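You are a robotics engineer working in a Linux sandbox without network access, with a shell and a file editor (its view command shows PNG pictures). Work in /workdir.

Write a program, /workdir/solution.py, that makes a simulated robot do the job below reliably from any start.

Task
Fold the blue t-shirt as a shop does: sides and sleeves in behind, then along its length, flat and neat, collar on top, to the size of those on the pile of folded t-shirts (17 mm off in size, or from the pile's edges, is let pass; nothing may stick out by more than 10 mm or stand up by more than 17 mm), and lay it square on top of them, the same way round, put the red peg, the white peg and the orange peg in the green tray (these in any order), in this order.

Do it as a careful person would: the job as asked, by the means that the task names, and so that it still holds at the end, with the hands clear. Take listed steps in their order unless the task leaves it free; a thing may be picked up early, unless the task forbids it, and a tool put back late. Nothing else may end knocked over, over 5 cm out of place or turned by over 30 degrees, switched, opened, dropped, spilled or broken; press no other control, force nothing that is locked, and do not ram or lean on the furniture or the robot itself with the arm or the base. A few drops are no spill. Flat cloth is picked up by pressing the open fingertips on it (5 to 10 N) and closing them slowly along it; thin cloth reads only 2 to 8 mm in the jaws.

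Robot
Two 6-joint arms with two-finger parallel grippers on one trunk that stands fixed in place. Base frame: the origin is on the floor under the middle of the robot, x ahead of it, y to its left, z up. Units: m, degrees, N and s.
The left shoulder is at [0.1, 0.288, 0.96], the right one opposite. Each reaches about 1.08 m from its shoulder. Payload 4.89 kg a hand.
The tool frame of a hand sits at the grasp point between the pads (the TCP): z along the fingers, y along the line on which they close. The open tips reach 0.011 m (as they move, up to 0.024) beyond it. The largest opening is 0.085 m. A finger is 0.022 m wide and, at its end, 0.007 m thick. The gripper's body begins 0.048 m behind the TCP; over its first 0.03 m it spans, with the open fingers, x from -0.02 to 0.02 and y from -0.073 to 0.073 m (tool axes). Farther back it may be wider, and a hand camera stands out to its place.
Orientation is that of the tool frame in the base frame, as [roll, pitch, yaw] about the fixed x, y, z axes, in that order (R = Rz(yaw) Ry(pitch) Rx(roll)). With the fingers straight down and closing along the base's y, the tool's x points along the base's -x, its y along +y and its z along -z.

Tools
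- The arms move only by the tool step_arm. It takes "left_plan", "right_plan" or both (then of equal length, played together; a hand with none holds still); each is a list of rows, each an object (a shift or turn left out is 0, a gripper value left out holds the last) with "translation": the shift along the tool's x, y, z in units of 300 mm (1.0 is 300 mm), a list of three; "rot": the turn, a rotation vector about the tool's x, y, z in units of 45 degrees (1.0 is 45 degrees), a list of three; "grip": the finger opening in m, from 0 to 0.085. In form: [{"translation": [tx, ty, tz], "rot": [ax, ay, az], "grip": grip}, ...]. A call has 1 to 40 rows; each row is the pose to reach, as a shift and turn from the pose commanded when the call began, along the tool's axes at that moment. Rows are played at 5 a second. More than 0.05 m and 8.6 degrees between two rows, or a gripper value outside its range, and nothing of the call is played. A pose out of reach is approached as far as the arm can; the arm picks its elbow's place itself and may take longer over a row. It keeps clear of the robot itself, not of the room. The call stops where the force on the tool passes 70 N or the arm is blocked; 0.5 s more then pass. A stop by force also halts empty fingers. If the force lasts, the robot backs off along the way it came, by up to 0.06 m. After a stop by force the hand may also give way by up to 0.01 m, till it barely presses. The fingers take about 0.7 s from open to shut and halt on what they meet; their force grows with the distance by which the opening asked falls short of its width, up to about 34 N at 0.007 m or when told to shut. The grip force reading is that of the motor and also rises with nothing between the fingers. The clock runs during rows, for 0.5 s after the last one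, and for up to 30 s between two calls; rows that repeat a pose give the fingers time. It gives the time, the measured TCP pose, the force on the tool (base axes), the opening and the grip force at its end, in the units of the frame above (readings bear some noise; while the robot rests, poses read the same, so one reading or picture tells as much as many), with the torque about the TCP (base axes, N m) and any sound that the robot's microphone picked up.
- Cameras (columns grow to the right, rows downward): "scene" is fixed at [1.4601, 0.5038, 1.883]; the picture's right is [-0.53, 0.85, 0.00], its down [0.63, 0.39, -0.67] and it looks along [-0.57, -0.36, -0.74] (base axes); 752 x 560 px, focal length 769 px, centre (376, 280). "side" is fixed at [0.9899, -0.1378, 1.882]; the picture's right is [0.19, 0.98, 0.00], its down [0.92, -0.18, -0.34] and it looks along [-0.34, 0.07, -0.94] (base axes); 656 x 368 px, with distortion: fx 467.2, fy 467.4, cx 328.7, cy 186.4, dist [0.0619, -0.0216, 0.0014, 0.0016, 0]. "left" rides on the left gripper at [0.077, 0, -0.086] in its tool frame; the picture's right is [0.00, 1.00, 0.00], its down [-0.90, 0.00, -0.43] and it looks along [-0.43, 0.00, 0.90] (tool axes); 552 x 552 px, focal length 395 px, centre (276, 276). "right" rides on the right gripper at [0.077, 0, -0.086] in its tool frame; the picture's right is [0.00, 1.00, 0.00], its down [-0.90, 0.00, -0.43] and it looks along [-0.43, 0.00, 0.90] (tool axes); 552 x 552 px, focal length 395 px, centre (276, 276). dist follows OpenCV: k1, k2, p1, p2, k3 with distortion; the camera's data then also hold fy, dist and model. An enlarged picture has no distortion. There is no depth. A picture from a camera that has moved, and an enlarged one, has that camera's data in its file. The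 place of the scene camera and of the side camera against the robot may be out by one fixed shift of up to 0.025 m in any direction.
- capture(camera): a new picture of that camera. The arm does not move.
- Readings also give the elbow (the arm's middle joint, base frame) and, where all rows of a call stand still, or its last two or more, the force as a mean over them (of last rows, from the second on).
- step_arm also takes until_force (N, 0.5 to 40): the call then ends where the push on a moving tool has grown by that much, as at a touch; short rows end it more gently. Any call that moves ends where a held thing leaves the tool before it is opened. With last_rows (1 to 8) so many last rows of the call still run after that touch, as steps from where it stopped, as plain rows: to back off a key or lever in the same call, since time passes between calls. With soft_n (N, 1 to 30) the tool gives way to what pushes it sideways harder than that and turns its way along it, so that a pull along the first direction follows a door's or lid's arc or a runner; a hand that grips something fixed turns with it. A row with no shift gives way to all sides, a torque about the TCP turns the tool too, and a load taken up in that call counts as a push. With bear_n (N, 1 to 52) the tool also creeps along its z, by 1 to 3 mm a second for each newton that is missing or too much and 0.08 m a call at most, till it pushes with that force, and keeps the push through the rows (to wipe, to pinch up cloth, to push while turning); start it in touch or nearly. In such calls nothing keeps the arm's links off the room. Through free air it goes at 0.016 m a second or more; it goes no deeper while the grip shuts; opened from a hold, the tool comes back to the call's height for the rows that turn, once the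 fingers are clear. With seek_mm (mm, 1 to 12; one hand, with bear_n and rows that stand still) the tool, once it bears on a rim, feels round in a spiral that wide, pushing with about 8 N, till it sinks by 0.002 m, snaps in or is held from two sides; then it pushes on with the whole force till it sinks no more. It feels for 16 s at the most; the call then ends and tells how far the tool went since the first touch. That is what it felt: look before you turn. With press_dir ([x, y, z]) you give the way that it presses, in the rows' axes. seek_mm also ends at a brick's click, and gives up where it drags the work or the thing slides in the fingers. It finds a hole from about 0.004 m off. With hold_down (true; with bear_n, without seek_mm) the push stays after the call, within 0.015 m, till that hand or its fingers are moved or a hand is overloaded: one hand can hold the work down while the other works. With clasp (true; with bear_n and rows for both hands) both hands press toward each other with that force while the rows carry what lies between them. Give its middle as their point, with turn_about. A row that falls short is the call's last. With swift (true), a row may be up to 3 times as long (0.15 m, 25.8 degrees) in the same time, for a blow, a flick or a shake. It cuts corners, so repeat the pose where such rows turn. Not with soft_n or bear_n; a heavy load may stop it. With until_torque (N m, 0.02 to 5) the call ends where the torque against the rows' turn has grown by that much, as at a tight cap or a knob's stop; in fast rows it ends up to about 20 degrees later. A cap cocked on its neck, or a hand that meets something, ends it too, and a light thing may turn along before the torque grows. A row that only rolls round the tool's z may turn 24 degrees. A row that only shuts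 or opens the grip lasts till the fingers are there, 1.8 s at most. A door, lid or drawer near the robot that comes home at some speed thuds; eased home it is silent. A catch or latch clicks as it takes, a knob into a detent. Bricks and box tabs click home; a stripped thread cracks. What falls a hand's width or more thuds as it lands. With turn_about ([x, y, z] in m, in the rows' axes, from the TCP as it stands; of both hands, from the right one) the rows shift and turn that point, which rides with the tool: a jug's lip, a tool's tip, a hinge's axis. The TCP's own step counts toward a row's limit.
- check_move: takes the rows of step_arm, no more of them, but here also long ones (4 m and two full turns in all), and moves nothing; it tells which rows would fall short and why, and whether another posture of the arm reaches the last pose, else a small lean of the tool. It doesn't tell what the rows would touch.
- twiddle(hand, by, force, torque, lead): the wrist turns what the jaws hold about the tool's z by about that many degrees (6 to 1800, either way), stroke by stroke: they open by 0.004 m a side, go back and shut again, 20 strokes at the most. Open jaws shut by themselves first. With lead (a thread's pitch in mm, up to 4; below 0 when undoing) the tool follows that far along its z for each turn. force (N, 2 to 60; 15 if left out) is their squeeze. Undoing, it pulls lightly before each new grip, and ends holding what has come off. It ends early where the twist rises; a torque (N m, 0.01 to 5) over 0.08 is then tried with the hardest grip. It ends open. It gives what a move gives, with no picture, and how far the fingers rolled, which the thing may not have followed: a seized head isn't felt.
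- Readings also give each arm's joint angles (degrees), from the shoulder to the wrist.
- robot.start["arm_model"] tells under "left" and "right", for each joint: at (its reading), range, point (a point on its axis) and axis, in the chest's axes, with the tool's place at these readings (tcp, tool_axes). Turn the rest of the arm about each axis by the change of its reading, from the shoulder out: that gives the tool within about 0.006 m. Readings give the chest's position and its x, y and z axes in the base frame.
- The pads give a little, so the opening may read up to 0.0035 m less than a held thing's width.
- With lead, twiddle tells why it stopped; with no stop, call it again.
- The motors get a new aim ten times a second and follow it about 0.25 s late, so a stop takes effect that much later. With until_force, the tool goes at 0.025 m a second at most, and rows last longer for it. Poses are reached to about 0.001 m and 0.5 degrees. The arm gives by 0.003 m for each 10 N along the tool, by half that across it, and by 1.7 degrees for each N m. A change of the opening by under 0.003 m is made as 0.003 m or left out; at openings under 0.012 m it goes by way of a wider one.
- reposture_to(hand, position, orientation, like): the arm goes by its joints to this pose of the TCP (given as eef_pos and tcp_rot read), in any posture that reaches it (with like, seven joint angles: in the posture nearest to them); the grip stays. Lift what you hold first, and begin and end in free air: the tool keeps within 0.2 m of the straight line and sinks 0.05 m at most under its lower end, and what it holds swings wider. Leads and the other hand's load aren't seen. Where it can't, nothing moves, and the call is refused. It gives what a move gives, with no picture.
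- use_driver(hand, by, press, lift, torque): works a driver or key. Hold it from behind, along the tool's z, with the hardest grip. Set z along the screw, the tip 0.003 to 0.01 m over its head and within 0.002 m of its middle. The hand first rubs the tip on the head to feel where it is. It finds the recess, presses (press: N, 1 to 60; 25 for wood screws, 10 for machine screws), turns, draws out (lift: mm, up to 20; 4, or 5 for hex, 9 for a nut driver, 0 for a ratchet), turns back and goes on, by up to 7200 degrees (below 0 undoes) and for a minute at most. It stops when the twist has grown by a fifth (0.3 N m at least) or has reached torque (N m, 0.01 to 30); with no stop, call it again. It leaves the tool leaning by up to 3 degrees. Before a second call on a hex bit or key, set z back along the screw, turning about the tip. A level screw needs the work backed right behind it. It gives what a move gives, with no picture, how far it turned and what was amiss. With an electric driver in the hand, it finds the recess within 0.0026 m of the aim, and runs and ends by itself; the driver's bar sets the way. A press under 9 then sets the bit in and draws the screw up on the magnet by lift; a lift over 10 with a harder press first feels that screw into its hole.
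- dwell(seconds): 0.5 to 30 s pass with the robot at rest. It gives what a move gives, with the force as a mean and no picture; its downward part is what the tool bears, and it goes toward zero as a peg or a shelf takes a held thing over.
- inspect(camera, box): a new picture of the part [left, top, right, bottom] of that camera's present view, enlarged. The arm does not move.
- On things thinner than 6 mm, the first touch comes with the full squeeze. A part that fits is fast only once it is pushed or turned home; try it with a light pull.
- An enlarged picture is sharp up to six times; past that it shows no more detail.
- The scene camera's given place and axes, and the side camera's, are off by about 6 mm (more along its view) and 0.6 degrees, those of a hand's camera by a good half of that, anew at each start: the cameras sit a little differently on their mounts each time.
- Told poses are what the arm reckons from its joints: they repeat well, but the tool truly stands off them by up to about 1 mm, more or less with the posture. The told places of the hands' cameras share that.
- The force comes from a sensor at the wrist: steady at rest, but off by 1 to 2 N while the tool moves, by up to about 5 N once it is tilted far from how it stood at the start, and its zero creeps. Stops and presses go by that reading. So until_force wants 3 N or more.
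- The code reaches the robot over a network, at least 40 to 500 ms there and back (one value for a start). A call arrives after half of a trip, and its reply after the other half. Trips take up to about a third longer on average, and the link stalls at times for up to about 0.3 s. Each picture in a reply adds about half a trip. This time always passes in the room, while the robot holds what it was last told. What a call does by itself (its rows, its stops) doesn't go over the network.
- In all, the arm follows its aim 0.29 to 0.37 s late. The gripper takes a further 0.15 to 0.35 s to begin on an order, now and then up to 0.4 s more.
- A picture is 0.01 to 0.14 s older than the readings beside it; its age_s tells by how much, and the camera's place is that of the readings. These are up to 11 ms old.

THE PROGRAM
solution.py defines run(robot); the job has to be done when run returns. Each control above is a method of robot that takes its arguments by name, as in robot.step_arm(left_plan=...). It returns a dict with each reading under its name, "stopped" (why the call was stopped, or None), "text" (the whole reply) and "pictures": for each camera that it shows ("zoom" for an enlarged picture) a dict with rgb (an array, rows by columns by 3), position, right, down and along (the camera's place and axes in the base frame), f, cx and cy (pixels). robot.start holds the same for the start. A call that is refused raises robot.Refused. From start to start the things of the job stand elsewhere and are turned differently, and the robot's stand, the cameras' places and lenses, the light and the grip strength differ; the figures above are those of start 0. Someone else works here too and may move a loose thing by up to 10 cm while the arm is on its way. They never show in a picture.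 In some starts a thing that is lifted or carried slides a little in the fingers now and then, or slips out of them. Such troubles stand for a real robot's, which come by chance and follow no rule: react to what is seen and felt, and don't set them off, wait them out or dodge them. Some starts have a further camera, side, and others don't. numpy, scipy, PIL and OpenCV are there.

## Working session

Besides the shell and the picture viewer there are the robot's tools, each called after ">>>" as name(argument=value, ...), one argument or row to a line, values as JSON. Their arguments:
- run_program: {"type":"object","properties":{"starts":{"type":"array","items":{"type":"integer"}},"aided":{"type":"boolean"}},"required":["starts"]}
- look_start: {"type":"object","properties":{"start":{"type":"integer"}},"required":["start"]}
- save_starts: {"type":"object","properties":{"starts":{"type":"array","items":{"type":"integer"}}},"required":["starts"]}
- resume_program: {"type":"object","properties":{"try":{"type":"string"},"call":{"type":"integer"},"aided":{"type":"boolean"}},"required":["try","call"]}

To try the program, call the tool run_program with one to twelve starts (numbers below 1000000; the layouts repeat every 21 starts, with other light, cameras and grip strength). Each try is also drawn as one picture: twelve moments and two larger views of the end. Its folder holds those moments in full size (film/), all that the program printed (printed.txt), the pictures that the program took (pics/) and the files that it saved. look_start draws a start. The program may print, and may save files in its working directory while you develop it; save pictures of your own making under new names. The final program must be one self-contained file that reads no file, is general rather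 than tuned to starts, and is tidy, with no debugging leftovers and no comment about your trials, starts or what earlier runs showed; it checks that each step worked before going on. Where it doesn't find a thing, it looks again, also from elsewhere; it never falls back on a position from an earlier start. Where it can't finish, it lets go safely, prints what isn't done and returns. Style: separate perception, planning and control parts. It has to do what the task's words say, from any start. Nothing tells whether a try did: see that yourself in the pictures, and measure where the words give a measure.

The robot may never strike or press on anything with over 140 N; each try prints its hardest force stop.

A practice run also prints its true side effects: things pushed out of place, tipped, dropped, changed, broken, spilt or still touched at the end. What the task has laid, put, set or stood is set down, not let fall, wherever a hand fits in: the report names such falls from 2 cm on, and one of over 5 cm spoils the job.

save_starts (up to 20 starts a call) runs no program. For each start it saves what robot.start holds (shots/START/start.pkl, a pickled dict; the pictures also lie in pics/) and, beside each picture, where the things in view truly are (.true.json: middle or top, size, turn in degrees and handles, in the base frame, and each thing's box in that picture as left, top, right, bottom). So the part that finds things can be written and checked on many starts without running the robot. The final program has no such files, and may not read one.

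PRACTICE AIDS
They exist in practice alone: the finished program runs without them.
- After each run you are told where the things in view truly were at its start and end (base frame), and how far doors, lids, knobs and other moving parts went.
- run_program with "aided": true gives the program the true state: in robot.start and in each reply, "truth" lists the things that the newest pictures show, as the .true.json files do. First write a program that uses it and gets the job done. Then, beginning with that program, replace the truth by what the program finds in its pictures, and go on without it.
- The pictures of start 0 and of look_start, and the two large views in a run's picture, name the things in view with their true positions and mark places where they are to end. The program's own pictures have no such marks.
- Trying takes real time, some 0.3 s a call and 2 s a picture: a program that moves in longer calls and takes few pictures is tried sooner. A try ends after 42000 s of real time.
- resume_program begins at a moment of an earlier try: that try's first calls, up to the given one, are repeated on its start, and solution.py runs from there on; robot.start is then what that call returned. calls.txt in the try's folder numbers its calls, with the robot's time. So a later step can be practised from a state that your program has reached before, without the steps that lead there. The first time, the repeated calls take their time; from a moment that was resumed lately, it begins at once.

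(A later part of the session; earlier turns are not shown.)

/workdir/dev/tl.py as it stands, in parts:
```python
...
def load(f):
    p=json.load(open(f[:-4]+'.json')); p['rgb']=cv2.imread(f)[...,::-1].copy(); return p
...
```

```bash
cd /workdir && cat src/e_table.py src/f_shirt.py
```

```text
# ---------------------------------------------------------------------------
# The job: the table and its rigid things
# ---------------------------------------------------------------------------

PEG_COLOURS = ("red", "white", "orange")
USUAL_TABLE_HEIGHT = 0.74


class Table:
    """What stands on the table, and the moves that shift it."""

    def __init__(self, arms):
        self.arms, self.z = arms, USUAL_TABLE_HEIGHT
        pictures = self.scan(0.72)
        arms.gains = {hand: white_balance(pictures[hand]) for hand in HANDS}
        views = [View(picture, arms.gains[hand]) for hand in HANDS for picture in pictures[hand]]
        self.top = find_table(self.overview(views))
        self.edge = self.top.low()[0]
        self.tray = self.search(views, find_tray, TRAY_HEIGHT)
        self.pegs = {colour: self.search(views, find_peg, PEG_HEIGHT, colour) for colour in PEG_COLOURS}
        plan = self.overview(views)
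        allowed = self.top.gap(plan.xy) < 0
        self.shirt = find_patch(plan, is_blue(plan.rgb) & allowed)
        self.basket = self.locate("the basket", self.shirt, find_basket, BASKET_HEIGHT)
        self.pile = self.locate("the pile", find_patch(plan, colour_mask(plan, "red") & allowed), find_pile, PILE_HEIGHT)

    def scan(self, x):
        pictures = {hand: [] for hand in HANDS}
        for y in (0.4, 0.0, -0.4):
            self.arms.travel({hand: pose([x, y + 0.4 * SIDE[hand]], 1.2, 0, (-10, 0)) for hand in HANDS}, 1.0,
                             dict.fromkeys(HANDS, OPEN))
            for hand in HANDS:
                self.arms.robot.tag = 'scan'  #dev
                pictures[hand].append(self.arms.picture(hand))
        return pictures

    def overview(self, views):
        return Plan(views, (0.93, 0), self.z, np.array([0.5, 1.3]), 0.003)

    def search(self, views, finder, height, *details):
        """The best find in any of the views."""
        z = self.z + height - 0.004
        plans = [Plan([view], view.on_plane(view.centre, z), z, 0.45) for view in views]
        return min((finder(plan, self.top.gap(plan.xy) < 0, *details) for plan in plans), key=lambda found: found[1])[0]

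    def nearer_hand(self, xy):
        return "left" if xy[1] > 0 else "right"

    def send(self, goals, grip=None):
        """Sends the named hands to their goals over the table; a hand without one makes room."""
        self.arms.travel({hand: goals.get(hand, rest_pose(hand)) for hand in HANDS}, self.z + 0.16, grip)

    def view(self, hand, xy, z, distance, yaw=0):
        self.send({hand: look_pose(hand, [*xy, z], distance, yaw)}, {hand: OPEN})
        return self.arms.look(hand)

    def locate(self, name, xy, finder, height, *details, hand=None, distance=0.42):
        """Finds a thing where it is expected, or else from farther off and from other sides."""
        z, hand = self.z + height - 0.004, hand or self.nearer_hand(xy)
        self.arms.robot.tag = name.replace(' ', '_')  #dev
        for farther, yaw, half in ((0, 0, 0.26), (0.12, 50, 0.36), (0.12, -50, 0.36)):
            plan = Plan([self.view(hand, xy, z, distance + farther, yaw)], xy, z, half, 0.0015)
            box = finder(plan, self.top.gap(plan.xy) < 0, *details)[0]
            if box:
                log('   found', name, box.origin, round(box.angle, 1))  #dev
                return box
        raise Trouble(f"{name} was not found")

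    def free_spot(self, wanted):
        """The place near the wanted one that is clear of everything."""
        spots = np.array([[self.edge + x, wanted + y] for x in (0.08, 0.14) for y in np.arange(-0.3, 0.31, 0.03)])
        room = np.min([box.gap(spots) for box in (self.tray, self.pile, self.basket, *self.pegs.values())], axis=0)
        room = np.minimum(room, -self.top.gap(spots) + 0.04)
        return spots[np.argmax(np.minimum(room, 0.11) - 0.05 * np.abs(spots[:, 1] - wanted))]

    def feel_top(self):
        spot = self.free_spot(0.0)
        hand = self.nearer_hand(spot)
        start = tips_at(spot, self.z + 0.04, 0, opening=0.04)
        self.send({hand: start}, {hand: 0.04})
        self.z += 0.04 + self.arms.feel_height(hand, 0.08) - start[2]
        log('table z', self.z, hand)  #dev

    def see_peg(self, colour, hand):
        self.pegs[colour] = self.locate(f"the {colour} peg", self.pegs[colour].origin, find_peg, PEG_HEIGHT, colour,
                                        hand=hand, distance=0.28)
        return self.pegs[colour]

    def move_peg(self, colour, goal, floor=0.0):
        """Takes a peg to its goal, by way of a place that both hands reach if need be."""
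        for _ in range(8):
            hand = next(hand for hand in ("right", "left")
                        if hand == "left" or transfer_poses(hand, self.pegs[colour], goal, self.z, 0.04))
            peg = self.see_peg(colour, hand)
            if norm(peg.origin - goal.origin) < 0.02:
                return
            if self.clear_of_basket(hand, peg):
                continue
            direct = transfer_poses(hand, peg, goal, self.z + 0.003, 0.04)
            poses = direct or transfer_poses(hand, peg, peg.moved(self.free_spot(0.0), 0), self.z + 0.003, 0.04)
            if poses and self.carry_peg(hand, poses[0], shifted(poses[1], z=floor if direct else 0)):
                self.pegs[colour] = peg.moved(poses[1][:2], poses[1][3])
        raise Trouble(f"the {colour} peg could not be moved")

    def clear_of_basket(self, hand, peg):
        """Slides a peg away from the basket if the hand would not fit between them; tells whether it had to."""
        gaps = self.basket.gap(peg.place([[0.07, 0.02], [0.07, -0.02], [-0.07, 0.02], [-0.07, -0.02]]))
        if gaps.min() > 0:
            return False
        self.pegs[next(c for c, box in self.pegs.items() if box is peg)] = goal = peg.moved(
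            peg.place([(gaps.min() - 0.01) * (1 if np.argmin(gaps) < 2 else -1), 0]))
        away = heading(goal.origin - peg.origin)
        yaw = outward(hand, peg.origin) + wrap(away - outward(hand, peg.origin), 180)
        self.slide(hand, [tips_at(box.origin, self.z + PEG_HEIGHT, yaw, opening=0.04) for box in (peg, goal)], 0.04, 4)
        return True

    def carry_peg(self, hand, start, goal):
        arms = self.arms
        self.send({hand: shifted(start, z=0.035)}, {hand: 0.04})
        if arms.lower({hand: start}):
            arms.grip({hand: 0.012})
            arms.lift([hand], 0.045)
            if arms.opening(hand) > 0.0145:
                arms.move({hand: [shifted(start, z=0.045), np.r_[goal[:2], start[2] + 0.045, goal[3:]]]}, STEADY)
                arms.lower({hand: shifted(goal, z=-0.002)}, 4)
                arms.grip({hand: 0.026})
                arms.lift([hand], 0.05)
                return True
        arms.lift([hand], 0.03)
        return False

    def see_pile(self, topped=False):
        self.pile = self.locate("the pile", self.pile.origin, find_pile, PILE_HEIGHT + 0.008 * topped, topped,
                                hand="right", distance=0.36)
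        return self.pile

    def see_basket(self):
        self.basket = self.locate("the basket", self.basket.origin, find_basket, BASKET_HEIGHT, hand="left")
        return self.basket

    def slide(self, hand, poses, opening, force):
        """Presses the open fingertips on a flat thing and takes it along through the poses."""
        self.send({hand: shifted(poses[0], z=0.04)}, {hand: opening})
        self.arms.move({hand: shifted(poses[0], z=-0.02)}, SLOW, until_force=3)
        sunk = self.arms.q[hand][2] - poses[0][2] - force * ARM_GIVE
        self.arms.move({hand: [shifted(q, z=sunk) for q in [poses[0]] + poses]}, (0.015, 5), bear_n=force)
        self.arms.lift([hand], 0.05)

    def drag(self, hand, boxes, height, force):
        middle = outward(hand, boxes[0].origin) - wrap(boxes[-1].angle - boxes[0].angle) / 2
        options = (drag_poses(hand, boxes, self.z + height, middle + turn) for turn in (0, 20, -20, 40, -40, 60, -60))
        poses = next((poses for poses in options if poses), None)
        if not poses:
            raise Trouble("a thing lies out of reach")
        self.slide(hand, poses, OPEN, force)

    def push(self, start, goal, direction):
        """Pushes the pile by one face with the open fingertips."""
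        reach = abs(start.size @ [np.sin(np.radians(direction)), np.cos(np.radians(direction))]) / 2
        poses = push_poses("right", start, goal, direction, reach, self.z + 0.003, 10, 0)
        if not poses:
            raise Trouble("the pile lies out of reach")
        self.send({"right": np.r_[poses[0][:2], self.z + 0.1, poses[0][3:]]}, {"right": OPEN})
        if self.arms.lower({"right": poses[0]}):
            self.arms.move({"right": poses[1:]}, SLOW)
            self.arms.move({"right": shifted(poses[-1], -0.012 * unit(goal.angle + direction))}, SLOW)
        self.arms.lift(["right"], 0.08)

    def move_basket(self, goal):
        """Slides the empty basket by its left wall."""
        arms, hand = self.arms, "left"
        for _ in range(4):
            basket = self.see_basket()
            if norm(basket.origin - goal.origin) < 0.02 and abs(basket.angle - goal.angle) < 12:
                return
            poses = rim_poses(hand, [basket, goal], self.z + BASKET_HEIGHT - 0.025)
            if not poses:
                break
            self.send({hand: shifted(poses[0], z=0.05)}, {hand: 0.05})
            if arms.lower({hand: poses[0]}):
                arms.grip({hand: 0})
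                arms.move({hand: poses}, SLOW)
                arms.grip({hand: 0.04})
                self.basket = goal
            arms.lift([hand], 0.06)
        raise Trouble("the basket could not be moved")


# ---------------------------------------------------------------------------
# The job: the t-shirt
# ---------------------------------------------------------------------------

FOLDED_WIDTH, FOLDED_LENGTH = 0.186, 0.218


class Shirt:
    """The moves that spread and fold the t-shirt, with its collar to the right, at the table's near edge."""

    def __init__(self, table, y):
        self.table, self.arms, self.y = table, table.arms, y
        self.z, self.edge = table.z, table.edge

    def see(self, xy=None, height=0.004, distance=0.58):
        xy = [self.edge + 0.2, self.y] if xy is None else xy
        view = self.table.view(self.table.nearer_hand(xy), xy, self.z, distance)
        cloth = Cloth(Plan([view], xy, self.z + height, 0.75 * distance, 0.002 if distance > 0.45 else 0.0015))
        if cloth.plan.area(cloth.mask) < 0.008:
            raise Trouble("the t-shirt was not found")
        return cloth

    def pinch(self, poses, opening=0.04):
        """Presses the open fingertips on the cloth and closes them."""
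        arms = self.arms
        self.table.send({hand: np.r_[q[:2], q[2] + 0.06, q[3:]] for hand, q in poses.items()},
                        dict.fromkeys(poses, opening))
        free = {hand: arms.force(hand)[2] for hand in poses}
        depth = 0.005 * arms.lower({hand: shifted(q, z=0.004) for hand, q in poses.items()}, 12)
        steps = dict.fromkeys(poses, depth)
        for _ in range(6):
            arms.play({hand: [shifted(arms.q[hand], z=-step)] for hand, step in steps.items()})
            pressed = {hand: arms.force(hand)[2] - free[hand] for hand in poses}
            steps = {hand: 0.003 if force < 1.2 else (7 - force) * ARM_GIVE
                     for hand, force in pressed.items() if not 4.5 < force < 11}
            if not steps:
                break
        arms.grip(dict.fromkeys(poses, 0))

    def carry(self, ways, pace=QUICK, rest=0):
        """Moves hands that hold the cloth."""
        arrived = self.arms.move(ways, pace, gentle=True, rest=rest)
        if any(self.arms.opening(hand) < 0.0012 for hand in ways):
            raise Trouble("the t-shirt is not in the fingers")
        if not arrived:
            raise Trouble(f"a move with the t-shirt was stopped: {self.arms.reply['stopped']}")

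    def stretch(self, most):
        """Draws the hands apart till the cloth is taut; gives half their distance."""
        arms = self.arms
        arms.move({hand: shifted(arms.q[hand], [0, SIDE[hand] * most / 2]) for hand in HANDS}, CREEP, until_force=3)
        log('   span', norm(arms.q["left"][:3] - arms.q["right"][:3]))  #dev
        return norm(arms.q["left"][:3] - arms.q["right"][:3]) / 2

    def lay(self, y, half, drop, edgewise, skew=0.0):
        """Lays the hanging sheet down towards the robot and lets go; skew brings the right hand nearer."""
        end = self.edge + 0.045
        leans = np.linspace(30, 38, 7) if edgewise else np.linspace(45, 20, 7)
        stations = [pair(end + z + 0.015, y, self.z + z, half, lean, edgewise, skew)
                    for z, lean in zip(np.linspace(drop, 0.04, 6), leans)]
        self.carry({hand: shifted(q, [0.005, 0], 0.03) for hand, q in stations[0].items()}, rest=2)
        self.carry(through(*stations, pair(end, y, self.z + 0.016, half, leans[-1], edgewise, skew)), (0.06, 15))
        self.let_go()

    def let_go(self):
        arms = self.arms
        arms.play({hand: [shifted(arms.q[hand], z=0.004)] * 3 for hand in HANDS}, dict.fromkeys(HANDS, 0.028))
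        arms.move({hand: shifted(arms.q[hand], -0.04 * axes(arms.q[hand])[:2, 2], 0.03) for hand in HANDS}, STEADY)

    def smooth_off(self, onward, height, opening=0.025):
        """Lets go and strokes the freed edge flat, with the fingertips at that height."""
        arms = self.arms
        arms.play({hand: [shifted(arms.q[hand], z=0.003)] * 3 for hand in HANDS}, dict.fromkeys(HANDS, opening))
        ways = {}
        for hand in HANDS:
            q = arms.q[hand]
            lean = q[4:] - 0.7 * onward * (q[4:] @ onward)
            ways[hand] = [tips_at(q[:2] + way * onward, self.z + z, q[3], lean, opening)
                          for way, z in ((0.025, height), (0.06, height), (0.07, height + 0.03))]
        arms.move(ways, SLOW)

    def out_of_basket(self):
        arms, hand = self.arms, "left"
        for depth in (0.057, 0.04, 0.025):
            view = self.table.view(hand, self.table.basket.origin, self.z, 0.42)
            middle = Cloth(Plan([view], self.table.basket.origin, self.z + 0.05, 0.26)).points.mean(0)
            grasp = within_reach(hand, hang_pose(hand, np.r_[middle, self.z + depth], 22))
            self.table.send({hand: shifted(grasp, z=0.07)}, {hand: 0.04})
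            arms.lower({hand: grasp})
            arms.grip({hand: 0})
            arms.lift([hand], 0.1)
            if arms.opening(hand) > 0.0012:
                return self.carry({hand: hang_pose(hand, np.r_[middle - [0.04, 0], self.z + 0.48])})
        raise Trouble("the t-shirt could not be taken from the basket")

    def take_far_tip(self, cloth):
        """Lifts the t-shirt by its farthest tip, with the right hand if it gets there; gives the hand."""
        end, inward = cloth.tip(np.array([1, 0]))
        point = end + 0.016 * unit(inward)
        hand = "right" if norm(point - SHOULDER["right"][:2]) < 1.01 else "left"
        self.pinch({hand: pinch_pose(hand, point, self.z, inward + 90, outward(hand, point), 0.04)})
        self.carry({hand: hang_pose(hand, np.r_[point - [0.05, 0], self.z + 0.3])})
        return hand

    def catch_lowest(self, holder, y, length):
        """Lets the t-shirt hang from one hand and takes its lowest tip with the other."""
        arms, hand = self.arms, OTHER[holder]
        axis, top, tip = np.array([self.edge + 0.12, max(y, -0.12)]), self.z + 0.12 + length, None
        arms.robot.tag = 'hang'  #dev
        for _ in range(4):
            self.carry({holder: hang_pose(holder, np.r_[axis, top])}, rest=2)
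            tip = np.r_[axis, self.z + 0.13] if tip is None else tip
            arms.move({hand: side_look_pose(hand, tip, 42)}, grip={hand: OPEN}, rest=3)
            views = [arms.look(hand)]
            tip = lowest_in_view(views[0], axis)
            log('   lowest', tip)  #dev
            if tip is None or not 0.1 < tip[2] - self.z < 0.18:
                top, tip = top + (-0.1 if tip is None else self.z + 0.13 - tip[2]), None
                continue
            arms.move({hand: side_look_pose(hand, tip, -5)})
            views.append(arms.look(hand))
            point = lowest_in_views(views, tip)
            log('   catch', point)  #dev
            if point is not None:
                grasp = pose(point, point[2], arms.q[hand][3], 62 * unit(arms.q[hand][3]))
                grasp[:3] += 0.018 * axes(grasp)[:, 2]
                arms.move({hand: [shifted(grasp, -0.08 * unit(grasp[3])), grasp]}, STEADY)
                arms.grip({hand: 0})
                if arms.opening(hand) > 0.0012:
                    return
                arms.move({hand: shifted(grasp, -0.1 * unit(grasp[3]))}, STEADY, {hand: OPEN})
        raise Trouble("the lowest tip of the t-shirt was not caught")

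    def lay_across(self, holder, y, skew=0.0):
        """Brings the hand at the top and the hand at the lowest tip level, and lays the t-shirt down."""
        top, bottom = self.arms.q[holder][:3], self.arms.q[OTHER[holder]][:3]
        half, ways = norm(top - bottom) / 2 - 0.02, {hand: [] for hand in HANDS}
        for share in (0.33, 0.67, 1):
            middle = (top + bottom) / 2 * (1 - share) + share * np.array([self.edge + 0.22, y, self.z + 0.4])
            arm = half * np.array([0, SIDE[holder] * np.sin(share * np.pi / 2), np.cos(share * np.pi / 2)])
            ways[holder].append(hang_pose(holder, middle + arm))
            ways[OTHER[holder]].append(hang_pose(OTHER[holder], middle - arm))
        self.carry(ways)
        half = self.stretch(0.16) - 0.004
        snap(self.arms, 'dhang')  #dev
        self.lay(y, half, 0.29, False, skew)

    def lay_by_side(self, poses, span, drop):
        self.pinch(poses)
        lifted = {hand: shifted(self.arms.q[hand], [-0.03, -SIDE[hand] * 0.005], 0.15) for hand in HANDS}
        self.carry(through(lifted, pair(self.edge + 0.2, self.y, self.z + drop + 0.06, span / 2, 30, True)))
        half = self.stretch(0.1) - 0.003
        snap(self.arms, 'sidehang')  #dev
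        self.lay(self.y, half, drop, True)

    def side_poses(self, frame, points):
        return {hand: pinch_pose(hand, point, self.z, frame.angle + 90, 90 * SIDE[hand], 0.04)
                for hand, point in by_side(frame.place(points)).items()}

    def open_diagonal(self, cloth):
        """From a t-shirt laid down by a cuff and the opposite hem corner, lays it down by one side."""
        corner, inward = cloth.tip(np.array([0, 1]))
        shoulder = cloth.frame.place(Cut.SHOULDER + [-0.004, 0.014])
        self.lay_by_side({"left": pinch_pose("left", corner + 0.014 * unit(inward), self.z, inward + 90, 90, 0.04),
                          "right": pinch_pose("right", shoulder, self.z, cloth.frame.angle + 90, -90, 0.04)},
                         0.33, 0.39)

    def hem_corner(self, cloth):
        hem = cloth.edge([0.11, 0.3], [0, 1])[1]
        return np.array([cloth.edge([0, hem - 0.025], [1, 0])[0], hem])

    def turn_sheet(self, cloth):
        points = [Cut.SHOULDER + [-0.004, 0.014], self.hem_corner(cloth) - [0.018, 0.014]]
        self.lay_by_side(self.side_poses(cloth.frame, points), 0.33, 0.39)

    def fold_first_side(self, cloth):
        """Lifts the face-up t-shirt by the far fold line and lays it face down, the flap on top."""
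        points = [[0.096, 0.04], self.hem_corner(cloth) - [0.058, 0.016]]
        self.lay_by_side(self.side_poses(cloth.frame, points), points[1][1] - 0.055, 0.33)

    def fold_second_side(self, cloth):
        """Turns the far side over by its cuff and its hem corner."""
        frame, corner = cloth.frame, self.hem_corner(cloth)
        downs = np.linspace(0.06, corner[1] - 0.03, 5)
        near = np.polyfit(downs, [cloth.edge([0, down], [-1, 0])[0] for down in downs], 1)
        log('   near', near, 'corner', corner)  #dev
        sleeve = (Cut.CUFF_TOP - Cut.SHOULDER) / norm(Cut.CUFF_TOP - Cut.SHOULDER)
        if VARIANT['cuff'] == 0:
            cuff, slant = cloth.edge((Cut.CUFF_TOP + Cut.CUFF_LOW) / 2, sleeve, 0.015) - 0.014 * sleeve, heading(sleeve)
        else:
            cuff, slant = frame.local(cloth.tip(frame.across)[0]) - [0.018, 0], 0
        log('   cuff', cuff)  #dev
        holds = {"right": (cuff, slant), "left": (corner - [0.012, 0.022], 0)}
        poses = {hand: pinch_pose(hand, frame.place(point), self.z, heading(frame.place(unit(slant)) - frame.origin),
                                  90 * SIDE[hand], 0.035) for hand, (point, slant) in holds.items()}
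        self.pinch(poses, 0.035)
        ways = {hand: [] for hand in HANDS}
        for hand, (point, slant) in holds.items():
            fold = np.polyval(near, point[1]) + FOLDED_WIDTH
            radius, q = point[0] - fold, poses[hand]
            twist = 90 * SIDE[hand] + np.clip(wrap(2 * frame.angle - q[3] - 90, 180), -35, 35) - q[3]
            for share in (0.11, 0.28, 0.5, 0.72, 0.86, 1):
                across, up = radius * unit(180 * share)
                ways[hand].append(pose(frame.place([fold + across + VARIANT['short'] * share, point[1]]),
                                       self.z + 0.006 + 0.014 * share + 0.85 * up, q[3] + share * twist,
                                       q[4:] * (1 - share) + 40 * share * frame.across))
        self.carry(ways, STEADY)
        self.smooth_off(-frame.across, 0.01)

    def end_poses(self, cloth, down, inset, height, opening, far):
        """A near and a far hand on the corners of one end of the folded strip, leaning apart."""
        sides = [cloth.edge([0, np.clip(down, 0.05, Cut.HEM[1] - 0.04)], [sign, 0])[0] - sign * inset for sign in (1, -1)]
        points = sorted(cloth.frame.place([[side, down] for side in sides]), key=lambda point: point[0])
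        return {hand: pinch_pose(hand, point, self.z + height, cloth.frame.angle, 0, opening, least)
                for hand, point, least in zip((OTHER[far], far), points, (24, 0))}

    def fold_hem(self, cloth):
        """Brings the hem over to the shoulders."""
        frame = cloth.frame
        hold = cloth.edge([0, 0.3], [0, 1], 0.06)[1] - 0.014
        log('   hem', hold + 0.014, 'edges', np.array([[cloth.edge([0, v], [s, 0])[0] for v in np.linspace(0.05, 0.39, 5)] for s in (1, -1)]).round(3).tolist())  #dev
        poses = self.end_poses(cloth, hold, 0.024, 0.001, 0.04, "left" if self.y > -0.03 else "right")
        self.pinch(poses)
        ways = {hand: [] for hand in HANDS}
        radius = hold - FOLDED_LENGTH
        for hand, q in poses.items():
            across = frame.local(q[:2])[0]
            for share in (0.11, 0.28, 0.5, 0.72, 0.86, 1):
                along, up = radius * unit(180 * share)
                ways[hand].append(pose(frame.place([across, FOLDED_LENGTH + along + 0.016 * share]),
                                       self.z + 0.008 + 0.02 * share + 0.8 * up, q[3],
                                       q[4:] + 35 * max(1.5 * share - 0.5, 0) * frame.down))
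        self.carry(ways, STEADY)
        self.smooth_off(-frame.down, 0.02)

    def see_packet(self, xy, angle, height=0.012):
        cloth = self.see(xy, height, 0.36)
        cloth.fit(mirrored(folded_half(FOLDED_WIDTH, FOLDED_LENGTH)), (1,), range(int(angle) - 30, int(angle) + 31, 3))
        log('   packet', cloth.edge([0, 0.1], [0, 1], 0.06)[1], 'edges', np.array([[cloth.edge([0, v], [s, 0])[0] for v in np.linspace(0.04, 0.2, 5)] for s in (1, -1)]).round(3).tolist())  #dev
        return cloth

    def turn_onto(self, cloth, pile):
        """Lifts the face-down packet by its open end and lays it face up on the pile."""
        frame = cloth.frame
        poses = self.end_poses(cloth, VARIANT['hold'], 0.026, 0.005, 0.05, "right" if frame.origin[1] < 0.03 else "left")
        self.pinch(poses, 0.05)
        middle = np.mean([frame.local(q[:2])[0] for q in poses.values()])
        hanging = cloth.edge([0, 0.1], [0, 1], 0.06)[1] - VARIANT['hold'] - 0.018
        turn = wrap(pile.angle + 180 - frame.angle)

        def over_table(down, z, lean):
            return {hand: pose(frame.place([frame.local(q[:2])[0], down]), self.z + z, q[3], q[4:] + lean * frame.down)
                    for hand, q in poses.items()}

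        def over_pile(laid, z, lean):
            return {hand: pose(pile.place([middle - frame.local(q[:2])[0], 0.113 - laid]), self.z + PILE_HEIGHT + z,
                               q[3] + turn, q[4:] + lean * pile.down) for hand, q in poses.items()}

        self.carry(through(over_table(0.04, 0.05, 10), over_table(0.1, hanging, 5), over_table(0.08, hanging + 0.075, 0),
                           over_pile(-0.005, hanging + 0.03, 0)), STEADY, rest=3)
        snap(self.arms, 'turnhang')  #dev
        self.carry(through(over_pile(-0.005, hanging, 0), over_pile(0.3 * hanging, 0.82 * hanging, 12),
                           over_pile(0.75 * hanging, 0.4 * hanging, 28), over_pile(hanging, 0.02, 38)), (0.03, 6))
        snap(self.arms, 'laid')  #dev
        self.smooth_off(-pile.down, PILE_HEIGHT + 0.014, 0.03)
```

```bash
cd /workdir && cat dev/z_dev.py dev/x2.py dev/fake2.py dev/lg.sh dev/pl.py dev/tl.py; ls runs | tail -30; ls dev
```

```text
import time, json
np.set_printoptions(precision=3,suppress=True,linewidth=200)
_log=None
def log(*a):
    global _log
    if _log is None: _log=open('log.txt','w')
    print(*a,file=_log,flush=True)
class Spy:
    """logs calls and saves pictures (development only)"""
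    def __init__(s,r):
        s.r=r; s.start=r.start; s.n=0; s.t0=time.time(); s.clock=r.start['clock']; s.Refused=r.Refused; s.tag='v'
        s.truth={t['name']:t for t in r.start.get('truth',[])}
    def step_arm(s,**kw):
        t=time.time(); r=s.r.step_arm(**kw); s.n+=1
        txt=''
        for h in HANDS:
            if h+'_plan' in kw:
                n=len(kw[h+'_plan']); M=Rotation.from_euler("xyz",r[h+"_tcp_rot"],degrees=True).as_matrix(); q=pose_from_axes(r[h+'_eef_pos']+PAD_END*M[:,2],M,0)
                if norm(q[:3]-rest_pose(h)[:3])>0.01: txt+=f" | {h[0]} {q[:3]} {np.round(q[3:]).astype(int)} F{np.round(r[h+'_wrist_force'],1)} w{r[h+'_gripper_width']}"
        log(f"#{s.n} t{r['clock']:.0f}+{r['clock']-s.clock:.1f} {n}r R{time.time()-s.t0:.0f}{txt} {(r['stopped'] or '')[:110]} {r.get('sound') or ''}")
        s.clock=r['clock']; return r
    def capture(s,camera):
        r=s.r.capture(camera=camera); s.n+=1
        s.truth.update({t['name']:t for t in r.get('truth',[])})
        t={t['name']:t for t in r.get('truth',[])}.get('blue t-shirt'); p=r['pictures'][camera]
        log(f'#{s.n} PIC',camera,s.tag,*(('own',t['own_corners'],'neck',t['neck'],'top',t['top_z']) if t and s.tag[:3] not in ('the','sca') else ()))
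        name=f'v{s.n:03d}_{s.tag}'
        cv2.imwrite(name+'.png',p['rgb'][...,::-1])
        json.dump({k:np.asarray(v).tolist() for k,v in p.items() if k!='rgb'}|{'truth':t,'all':r.get('truth'),'gains':np.asarray(s.arms.gains.get(camera,1.0)).tolist()},open(name+'.json','w'))
        return r
    def __getattr__(s,k): return getattr(s.r,k)
def snap(a,tag,cam='scene'):
    a.robot.tag=tag; a.robot.capture(cam)
def spied(robot):
    s=Spy(robot); s.arms=Arms(s); return s.arms
def true(a,*names):
    log('   TRUE',*[(n,a.robot.truth[n]['centre'],a.robot.truth[n]['yaw']) for n in names if n in a.robot.truth])
VARIANT={}
def tag(a,t): a.robot.tag=t
def make_room(t):
    y=min(max(np.clip(t.pile.high()[1]+0.26,0,0.16),t.tray.high()[1]+0.27),t.basket.origin[1]-0.18)
    for i,c in enumerate(sorted(PEG_COLOURS,key=lambda c:t.pegs[c].origin[1])):
        if t.pegs[c].low()[1]<y+0.36: t.move_peg(c,Box([t.edge+0.1,t.tray.low()[1]-0.045-0.05*i],0,PEG_SIZE))
    log('stage',y); return y
def spread(t,s):
    a=t.arms
    for k in range(5):
        h=s.take_far_tip(cloth if k else s.first); y=max(t.tray.high()[1]+0.24,t.pile.high()[1]+0.22,-0.06) if h=='right' else s.y
        s.catch_lowest(h,y,0.53); s.lay_across(h,y,0.08*(h=='right' and t.edge+0.5*y>0.62))
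        tag(a,'d2'); cloth=s.see([t.edge+0.2,y])
        if cloth.fit(DIAGONAL)>0.8 and cloth.frame.down[1]>0: break
    else: raise Trouble('no d2')
    s.open_diagonal(cloth)
    for k in range(4):
        tag(a,'side'); cloth=s.see(); cloth.fit(SPREAD); up=cloth.shows_print(); log('   print',up)
        if cloth.share<0.5 or cloth.frame.across[0]<0: raise Trouble('not open')
        if up and cloth.share>0.72: return cloth
        s.turn_sheet(cloth)
    raise Trouble('not flat')
def fold(t,s,cloth):
    a=t.arms
    s.fold_first_side(cloth); tag(a,'one'); cloth=s.see(distance=0.52); cloth.fit(SPREAD)
    s.fold_second_side(cloth); tag(a,'strip'); cloth=s.see([t.edge+0.14,s.y],0.01,0.44); cloth.fit(mirrored(folded_half(FOLDED_WIDTH,Cut.HEM[1])),(1,),range(60,121,3))
    s.fold_hem(cloth); tag(a,'back'); return s.see_packet(cloth.frame.place([0,0.11]),cloth.frame.angle)
def stack(t,s,cloth,home):
    a=t.arms; P=('folded red t-shirt','folded white t-shirt')
    yo=max(t.tray.high()[1]+0.295,-0.05); box=Box(cloth.frame.place([0,0.11]),cloth.frame.angle,PILE_SIZE); goal=box.moved([t.edge+0.125,yo+0.11],90)
    hand=t.nearer_hand((box.origin+goal.origin)/2)
    t.slide(hand,[level_pose(hand,b.origin,t.z+0.012,b.angle-90,OPEN) for b in blended([box,goal])],OPEN,4)
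    p=t.see_pile(); slot=p.moved([t.edge+0.12,yo-0.15],270); x=t.tray.high()[0]+0.165
    via=[p.moved([max(p.origin[0],x),p.origin[1]]),p.moved([x,min(t.tray.high()[1]+0.15,slot.origin[1])],270)] if p.origin[1]<t.tray.high()[1]+0.1 else [p.moved([x+0.03,slot.origin[1]],270)]
    t.drag('right',[p]+via+[slot],PILE_HEIGHT,15); t.pile=slot; p=t.see_pile(); true(a,*P)
    tag(a,'packet'); cloth=s.see_packet(goal.origin,90)
    s.turn_onto(cloth,p); tag(a,'pile'); s.see_packet(p.origin,p.angle,PILE_HEIGHT+0.01); true(a,*P)
    back=[p]+via[::-1]+[home]
    if VARIANT['home']==0: t.drag('right',back,PILE_HEIGHT+0.01,15)
    else:
        g=home.moved([np.clip(home.origin[0],x,0.93),home.origin[1]],180+np.clip(wrap(home.angle-180),-10,20))
        try: t.push(p,g,90)
        except Trouble: t.drag('right',back,PILE_HEIGHT+0.01,15)
    t.pile=home; t.see_pile(True); true(a,*P); log('home',home.origin,home.angle); tag(a,'pile'); s.see_packet(t.pile.origin,t.pile.angle,PILE_HEIGHT+0.01)
def run(robot):
    a=spied(robot); t=Table(a); t.feel_top(); n=layout(a); k=ORDER.index(n)
    VARIANT.update(cuff=k%2,short=(0.008,0.0)[k//2%2],hold=(0.028,0.02)[k//4%2],home=int(k%3==0)); log('layout',n,VARIANT)
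    try:
        y=make_room(t); s=Shirt(t,y); home=t.see_pile(); basket=t.basket
        if home.high()[1]>y-0.25:
            goal=home.moved([max(home.origin[0],t.tray.high()[0]+0.16),home.origin[1]-(home.high()[1]-min(y-0.26,t.tray.high()[1]+0.02))])
            t.drag('right',[home,home.moved([goal.origin[0],home.origin[1]]),goal],PILE_HEIGHT,15); t.pile=goal
        gap=min(y,basket.low()[1]-0.2); tag(a,'basket')
        s.out_of_basket(); s.catch_lowest('left',gap,0.4); s.lay_across('left',gap)
        if basket.low()[1]<y+0.27:
            t.move_basket(basket.moved([min(t.edge+0.535,1.15),min(basket.origin[1]+0.15,max(basket.origin[1],0.35),t.top.high()[1]-0.11)],0)); true(a,'wicker basket')
        tag(a,'d1'); s.first=s.see([t.edge+0.2,gap])
        stack(t,s,fold(t,s,spread(t,s)),home)
        if t.basket is not basket:
            t.move_basket(basket); true(a,'wicker basket'); log('wanted',basket.origin,basket.angle)
    except Trouble as e: print('trouble',e); log('TROUBLE',e); snap(a,'trouble')
ORDER=[0,4,13,16,6,9,10,2,7,11,1,17]
"""dry run of the whole chain with ideal perception"""
exec(open('/workdir/dev/fake.py').read())
import glob,traceback
def truth(n): return json.load(open(glob.glob(f'/workdir/runs/01[45]_start{n}')[0]+'/all.json'))
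def fake_table(T):
    def init(s,arms):
        s.arms,s.z=arms,0.74; tx,ty=T['peg dish']['top'][:2]
        s.top=Box([tx+0.25,ty+0.3875],90,[0.7,1.325]); s.edge=tx-0.1
        yaw=lambda n:T[n].get('yaw',T[n].get('yaw_deg',0))
        s.tray=Box([tx,ty],90,TRAY_SIZE)
        s.pegs={c:Box(T[c+' peg']['centre'],yaw(c+' peg'),PEG_SIZE) for c in PEG_COLOURS}
        s.basket=Box(T['wicker basket']['centre'],wrap(yaw('wicker basket'),180),BASKET_SIZE); s.shirt=s.basket.origin
        s.pile=Box(T['folded red t-shirt']['centre'],(yaw('folded red t-shirt')+270)%360,PILE_SIZE)
        print('  pile',s.pile.origin,s.pile.angle,'basket',s.basket.origin,s.basket.angle,'tray',tx,ty)
    Table.__init__=init
    def locate(s,name,xy,finder,height,*details,hand=None,distance=0.42):
        s.view(hand or s.nearer_hand(xy),xy,s.z+height,distance)
        return s.pile if 'pile' in name else s.basket if 'basket' in name else s.pegs[details[0]]
    Table.locate=locate
def drawn(xy,poly,z=0.745,half=0.45):
    plan=Plan([],xy,z,half); plan.seen[:]=True; plan.rgb[:]=(160,120,70)
    cv2.fillPoly(plan.rgb,[np.round((np.array(poly)-plan.corner)/plan.step)[:,::-1].astype('i4')],(40,90,200)); return Cloth(plan)
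def full(half): return [np.array(p) for p in half]+[np.array(p)*[-1,1] for p in half[::-1]]
def see(s,xy=None,height=0.004,distance=0.58):
    xy=[s.edge+0.2,s.y] if xy is None else xy
    s.table.view(s.table.nearer_hand(xy),xy,s.z,distance); t=s.arms.robot.tag; e=s.edge
    if t in('d1','d2'):
        f=Frame((0,0),50,-1); a,b=f.place(Cut.CUFF_TOP*[-1,1]),f.place(Cut.HEM); f=Frame((0,0),50+90-heading(f.place(Cut.HEM*[-1,1])-f.place(Cut.CUFF_TOP*[-1,1])+0*a),-1)
        f=Frame((0,0),140,-1); m=(f.place(Cut.CUFF_TOP*[-1,1])+f.place(Cut.HEM))/2; f=Frame(np.array([e+0.06,xy[1]])-m,140,-1)
        f=Frame((0,0),38,1); m=(f.place(Cut.CUFF_TOP*[1,1])+f.place(Cut.HEM*[-1,1]))/2
        best=None
        for side in (1,-1):
            for ang in range(0,180):
                f=Frame((0,0),ang,side); a,b=f.place(Cut.CUFF_TOP*[-1,1]),f.place(Cut.HEM)
                if abs(a[0]-b[0])<0.01 and f.place(Cut.CUFF_TOP)[0]>a[0] and b[1]>a[1]: best=Frame(np.array([e+0.05,xy[1]])-(a+b)/2,ang,side)
        return drawn(xy,best.place([Cut.CUFF_TOP*[-1,1],Cut.SHOULDER*[-1,1],Cut.COLLAR*[-1,1]]+Cut.HALF[:7]+[(0,0.3)]))
    if t=='side':
        c=drawn(xy,Frame([e+0.18,s.y-0.21],90,-1).place(Cut.HALF+[(-0.14,0.42),(-0.14,0.045),Cut.COLLAR*[-1,1]])); c.shows_print=lambda:True; return c
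    if t=='one': return drawn(xy,Frame([e+0.14,s.y-0.21],90,-1).place(Cut.HALF+[(-0.095,0.42),(-0.095,0.02),Cut.COLLAR*[-1,1]]))
    if t=='strip': return drawn(xy,Frame([e+0.14,s.y-0.21],90,-1).place(full(folded_half(0.186,0.42))))
    ang=s.table.pile.angle if t=='pile' else 90
    return drawn(xy,Frame(np.array(xy)-0.11*unit(ang),ang).place(full(folded_half(0.186,0.218))))
Shirt.see=see
G['lowest_in_view']=lambda v,axis:np.r_[axis,0.87]
G['lowest_in_views']=lambda v,near:near
G['snap']=lambda *a:None
G['true']=lambda *a:None
_log0=G['log']
def lg(*a):
    if 'pinch off' in str(a[0]) or 'stage' in str(a[0]): print(*a)
    _log0(*a)
G['log']=lg
_T=G['Trouble'].__init__
def ti(s,*a):
    print('   at',[f.name for f in traceback.extract_stack()[-6:-1]]); _T(s,*a)
G['Trouble'].__init__=ti
_C=Cloth
def cloth(plan):
    if abs(plan.step-0.002)<1e-6 and plan.xy.shape[0] in (259,260) and not is_blue(plan.rgb)[130,130]:
        c=plan.xy.mean((0,1)); return drawn(c,c+np.array([[.1,.1],[.1,-.1],[-.1,-.1],[-.1,.1]]))
    return _C(plan)
G['Cloth']=cloth
def capture(s,camera):
    s.n+=1; return {'pictures':{camera:s.r.start['pictures'][camera]}}
Spy.capture=capture
_step=Fake.step_arm
def step(s,**kw):
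    st=_step(s,**kw)
    for h in HANDS:
        if h+'_plan' in kw and kw[h+'_plan'][-1].get('grip')==0.012: st[h+'_gripper_width']=0.015
    return st
Fake.step_arm=step
for n in eval(sys.argv[1]):
    print('layout',n); T=truth(n); fake_table(T); f=Fake(0); G['layout']=lambda a:n; G['_log']=None
    try: G['run'](f)
    except Exception: traceback.print_exc(limit=-3)
    print('  clock',round(f.state['clock']),'calls',f.n)
#!/bin/bash
# lg.sh run_start from-pattern [width]
sed -n "/$2/,\$p" /workdir/runs/$1/log.txt | sed -E 's/own \[\[.*\]\] neck//; s/the force on the tool changed by as much as was asked.*/TOUCH/; s/; the commanded pose.*//; s/ R[0-9]+//; s/  +/ /g; s/\[ /[/g; s/ \]/]/g' | cut -c1-${3:-200}
"""pl.py cols step half files...: top-down views"""
import sys; sys.path.insert(0,'/workdir/dev')
from t_fit import *
import os
cols,step,half=int(sys.argv[1]),float(sys.argv[2])/1000,float(sys.argv[3]); ims=[]
for f in sys.argv[4:]:
    if not os.path.exists(f): continue
    p=load(f); v=View(p); t=p.get('truth'); c=v.on_plane(v.centre,0.745)
    if t and norm(np.array(t['centre'][:2])-c)<0.2: c=t['centre']
    z=0.79 if 'pile' in f else 0.745
    plan=Plan([v],c,z,half,step); im=show(plan,label=f.split('/')[-2].replace('start','')+' '+f.split('/')[-1][:-4])
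    if t:
        for k,q in enumerate(t['own_corners']+[t['neck']]):
            r,cc=im.shape[0]-(np.array(q[:2])-plan.corner)/step; cv2.putText(im,'0123n'[k],(int(cc)-4,int(r)+4),0,0.4,(0,255,255),1)
    ims.append(im)
tile('/workdir/tmp/a.png',ims,cols)
import sys,json,time,glob,os
for _f in sorted(glob.glob('/workdir/src/[a-c]*.py')): exec(compile(open(_f).read(),_f,'exec'))
np.set_printoptions(precision=3,suppress=True,linewidth=200)
def load(f):
    p=json.load(open(f[:-4]+'.json')); p['rgb']=cv2.imread(f)[...,::-1].copy(); return p
def show(plan,lines=(),label='',pts=()):
    o=plan.rgb.astype('f4'); o=np.clip(255*(o/max(1,np.percentile(o.max(-1),90))*0.85)**0.85,0,255).astype('u1')[...,::-1].copy()
    o[~plan.seen]//=2
    for L,c in lines:
        for p in L:
            r,cc=(p-plan.corner)/plan.step; cv2.circle(o,(int(round(cc)),int(round(r))),0,c,-1)
    for p in pts:
        r,cc=(np.array(p[:2])-plan.corner)/plan.step; cv2.drawMarker(o,(int(round(cc)),int(round(r))),(0,0,255),0,7,1)
    o=o[::-1,::-1].copy(); cv2.putText(o,label,(3,13),0,0.42,(0,0,0),3);cv2.putText(o,label,(3,13),0,0.42,(0,255,255),1); return o
def tile(out,ims,cols):
    H=max(i.shape[0] for i in ims);W=max(i.shape[1] for i in ims)
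    ims=[cv2.copyMakeBorder(i,0,H-i.shape[0],0,W-i.shape[1],0) for i in ims]
    while len(ims)%cols: ims.append(np.zeros_like(ims[0]))
    cv2.imwrite(out,np.vstack([np.hstack(ims[r:r+cols]) for r in range(0,len(ims),cols)]))
014_start8
014_start9
015_start10
015_start11
015_start12
015_start13
015_start14
015_start15
015_start16
015_start17
015_start18
015_start19
016_start0
016_start13
016_start16
016_start4
016_start6
016_start9
017_start0
017_start1
017_start10
017_start11
017_start13
017_start16
017_start17
017_start2
017_start4
017_start6
017_start7
017_start9
a_geo.py
b2_things.py
b_see.py
c_arm.py
e10.py
e11.py
e7.py
e8.py
e9.py
fake.py
fake2.py
fake7.py
fake8.py
lay.py
lg.sh
lib10.py
lib7.py
mont.py
old
old2
ortho.py
pl.py
src17
t_basket.py
t_fit.py
t_hang.py
t_peg.py
t_pile.py
t_scene.py
tl.py
x1.py
x2.py
z_dev.py
```

View /workdir/start0/pics/000_scene.png

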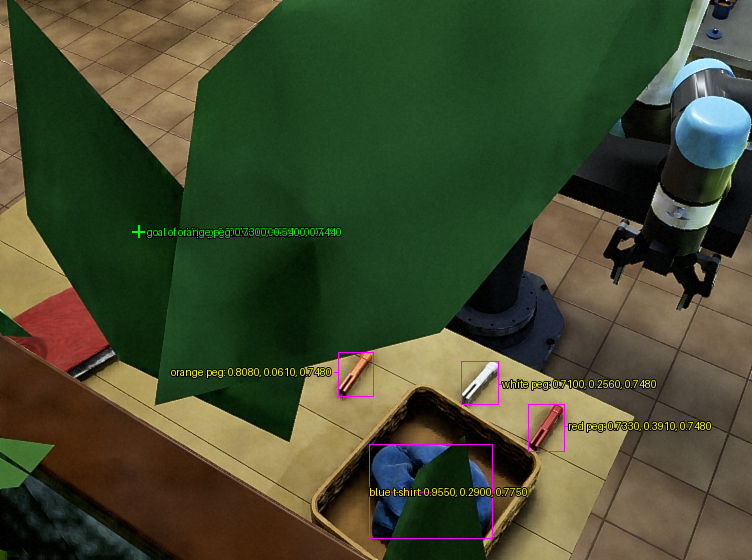

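```bash
cd /workdir && ls runs/017_start17 | grep png | tr '\n' ' '; cat dev/lay.py | head -30; cat dev/fake.py; python - <<'E'
import json,glob
for n in range(20):
    T=json.load(open(glob.glob(f'/workdir/runs/01[45]_start{n}')[0]+'/all.json'))
    y=lambda k:T[k].get('yaw',T[k].get('yaw_deg',0))
    print(n,'tray',T['peg dish']['top'][:2],'pile',T['folded red t-shirt']['centre'][:2],round((y('folded red t-shirt')+270)%360),'basket',T['wicker basket']['centre'][:2],round(y('wicker basket')),'pegs',[(T[c+' peg']['centre'][:2],round(y(c+' peg'))) for c in ('red','white','orange')])
E
```

```text
film.png v002_scan.png v003_scan.png v005_scan.png v006_scan.png v008_scan.png v009_scan.png v011_the_basket.png v013_the_pile.png v017_the_orange_peg.png v027_the_orange_peg.png v029_the_white_peg.png v039_the_white_peg.png v041_the_pile.png v043_basket.png v051_hang.png v053_hang.png v058_dhang.png v064_the_basket.png v072_the_basket.png v074_d1.png v082_hang.png v084_hang.png v089_dhang.png v095_d2.png v102_sidehang.png v108_side.png v115_sidehang.png v121_one.png v132_strip.png v134_trouble.png PEGS={0: [0.733, 0.391], 1: [0.669, 0.201], 2: [0.734, 0.434], 3: [0.719, 0.449], 4: [0.693, 0.719], 5: [0.692, 0.247], 6: [0.654, 0.245], 7: [0.707, 0.324], 8: [0.651, 0.222], 9: [0.675, 0.413], 10: [0.681, 0.488], 11: [0.715, 0.6], 12: [0.742, 0.236], 13: [0.694, 0.081], 14: [0.676, 0.232], 15: [0.697, 0.258], 16: [0.667, 0.075], 17: [0.654, 0.402], 18: [0.645, 0.436], 19: [0.671, 0.146]}
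def layout(a):
    c=np.array(a.robot.truth['red peg']['centre'][:2]); return min(PEGS,key=lambda i:np.linalg.norm(c-PEGS[i]))
"""dry run: checks row limits and reach without the simulator"""
import sys,pickle,os,json
os.chdir('/workdir/tmp')
src=open('/workdir/solution.py').read(); G={}; exec(src,G); globals().update({k:v for k,v in G.items() if not k.startswith('__')})
class Fake:
    class Refused(Exception): pass
    def __init__(s,n):
        s.start=pickle.load(open(f'/workdir/shots/{n}/start.pkl','rb')); s.state=dict(s.start); s.n=0
        T=[]
        for c in ('scene','left','right'):
            d=json.load(open(f'/workdir/shots/{n}/pics/000_{c}.true.json')); T+=d if isinstance(d,list) else d.get('things',d)
        s.start['truth']=T
    def step_arm(s,**kw):
        s.n+=1; k=3 if kw.get('swift') else 1; st=s.state=dict(s.state); st['stopped']=None
        for h in HANDS:
            if h+'_plan' not in kw: continue
            p0=np.array(st[h+'_eef_pos']); R0=Rotation.from_euler('xyz',st[h+'_tcp_rot'],degrees=True).as_matrix(); p,R=p0,R0
            rows=kw[h+'_plan']
            if kw.get("until_force",99)<=4: rows=rows[:max(1,len(rows)*2//3)]; st["stopped"]="force"
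            for i,r in enumerate(rows):
                p1=p0+R0@np.array(r['translation'])*0.3; R1=R0@turned(np.array(r['rot'])*45)
                if norm(p1-p)>0.05*k or angle_between(R,R1)>8.6*k: print('  LIMIT',s.n,h,i,norm(p1-p),angle_between(R,R1))
                if not reachable(h,pose_from_axes(p1+PAD_END*R1[:,2],R1,0),-0.004): print('  REACH',s.n,h,i,pose_from_axes(p1+PAD_END*R1[:,2],R1,0))
                p,R=p1,R1
                if 'grip' in r: st[h+'_gripper_width']=max(r['grip'],0.003)
            st[h+'_eef_pos']=p.tolist(); st[h+'_tcp_rot']=Rotation.from_matrix(R).as_euler('xyz',degrees=True).tolist()
        st['clock']+=0.2*len(rows)+0.9
        return st
    def capture(s,camera): return {'pictures':s.start['pictures']}
0 tray [0.73, -0.54] pile [1.025, -0.428] 163 basket [0.955, 0.284] -7 pegs [([0.733, 0.391], -5), ([0.71, 0.256], -8), ([0.808, 0.061], 2)]
1 tray [0.68, -0.74] pile [0.936, -0.622] 196 basket [0.913, 0.08] 17 pegs [([0.669, 0.201], 158), ([0.656, 0.079], -20), ([0.666, 0.008], -10)]
2 tray [0.73, -0.44] pile [0.968, -0.473] 164 basket [0.957, 0.373] -17 pegs [([0.734, 0.434], -92), ([0.712, 0.353], -2), ([0.691, 0.177], -88)]
3 tray [0.73, -0.44] pile [0.985, -0.409] 210 basket [0.969, 0.366] -7 pegs [([0.719, 0.449], -3), ([0.699, 0.401], 3), ([0.743, 0.192], -125)]
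4 tray [0.68, -0.19] pile [0.955, -0.068] 197 basket [0.906, 0.586] -3 pegs [([0.693, 0.719], 66), ([0.665, 0.61], 17), ([0.707, 0.486], -101)]
5 tray [0.68, -0.69] pile [0.931, -0.603] 167 basket [0.873, 0.061] -1 pegs [([0.692, 0.247], 32), ([0.658, 0.099], -5), ([0.691, 0.001], -102)]
6 tray [0.68, -0.69] pile [1.007, -0.692] 159 basket [0.91, 0.114] 13 pegs [([0.654, 0.245], 92), ([0.65, 0.168], -3), ([0.64, 0.069], 117)]
7 tray [0.73, -0.64] pile [0.952, -0.602] 185 basket [0.954, 0.146] 11 pegs [([0.707, 0.324], 123), ([0.704, 0.193], 11), ([0.701, 0.1], -42)]
8 tray [0.68, -0.69] pile [0.916, -0.686] 151 basket [0.905, 0.124] -5 pegs [([0.651, 0.222], -29), ([0.669, 0.101], -12), ([0.748, -0.121], -115)]
9 tray [0.68, -0.49] pile [0.924, -0.414] 159 basket [0.905, 0.292] -7 pegs [([0.675, 0.413], -71), ([0.664, 0.321], 6), ([0.662, 0.113], -89)]
10 tray [0.68, -0.39] pile [0.925, -0.288] 167 basket [0.905, 0.444] 2 pegs [([0.681, 0.488], 77), ([0.679, 0.384], -22), ([0.715, 0.27], -90)]
11 tray [0.73, -0.24] pile [0.97, -0.19] 208 basket [0.95, 0.531] -8 pegs [([0.715, 0.6], -18), ([0.696, 0.542], 0), ([0.717, 0.467], -79)]
12 tray [0.68, -0.74] pile [0.888, -0.616] 181 basket [0.897, 0.05] -2 pegs [([0.742, 0.236], 20), ([0.683, 0.124], -101), ([0.784, -0.164], 38)]
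13 tray [0.68, -0.79] pile [0.896, -0.762] 187 basket [0.902, 0.019] -4 pegs [([0.694, 0.081], 74), ([0.667, -0.006], -12), ([0.679, -0.102], 159)]
14 tray [0.68, -0.74] pile [0.961, -0.758] 185 basket [0.911, 0.083] 0 pegs [([0.676, 0.232], 69), ([0.654, 0.05], 11), ([0.742, -0.119], -107)]
15 tray [0.68, -0.69] pile [0.909, -0.699] 164 basket [0.897, 0.087] -4 pegs [([0.697, 0.258], 18), ([0.668, 0.156], -82), ([0.739, -0.132], 7)]
16 tray [0.68, -0.79] pile [0.909, -0.734] 213 basket [0.899, -0.008] 14 pegs [([0.667, 0.075], 26), ([0.654, -0.018], -30), ([0.651, -0.157], -72)]
17 tray [0.68, -0.49] pile [1.001, -0.532] 177 basket [0.899, 0.337] 9 pegs [([0.654, 0.402], -11), ([0.65, 0.263], 30), ([0.73, 0.083], -49)]
18 tray [0.68, -0.39] pile [0.917, -0.43] 205 basket [0.877, 0.425] -9 pegs [([0.645, 0.436], 163), ([0.645, 0.377], 8), ([0.683, 0.153], -135)]
19 tray [0.68, -0.79] pile [0.936, -0.699] 153 basket [0.905, 0.044] 5 pegs [([0.671, 0.146], -78), ([0.667, 0.01], -6), ([0.653, -0.075], 91)]
```

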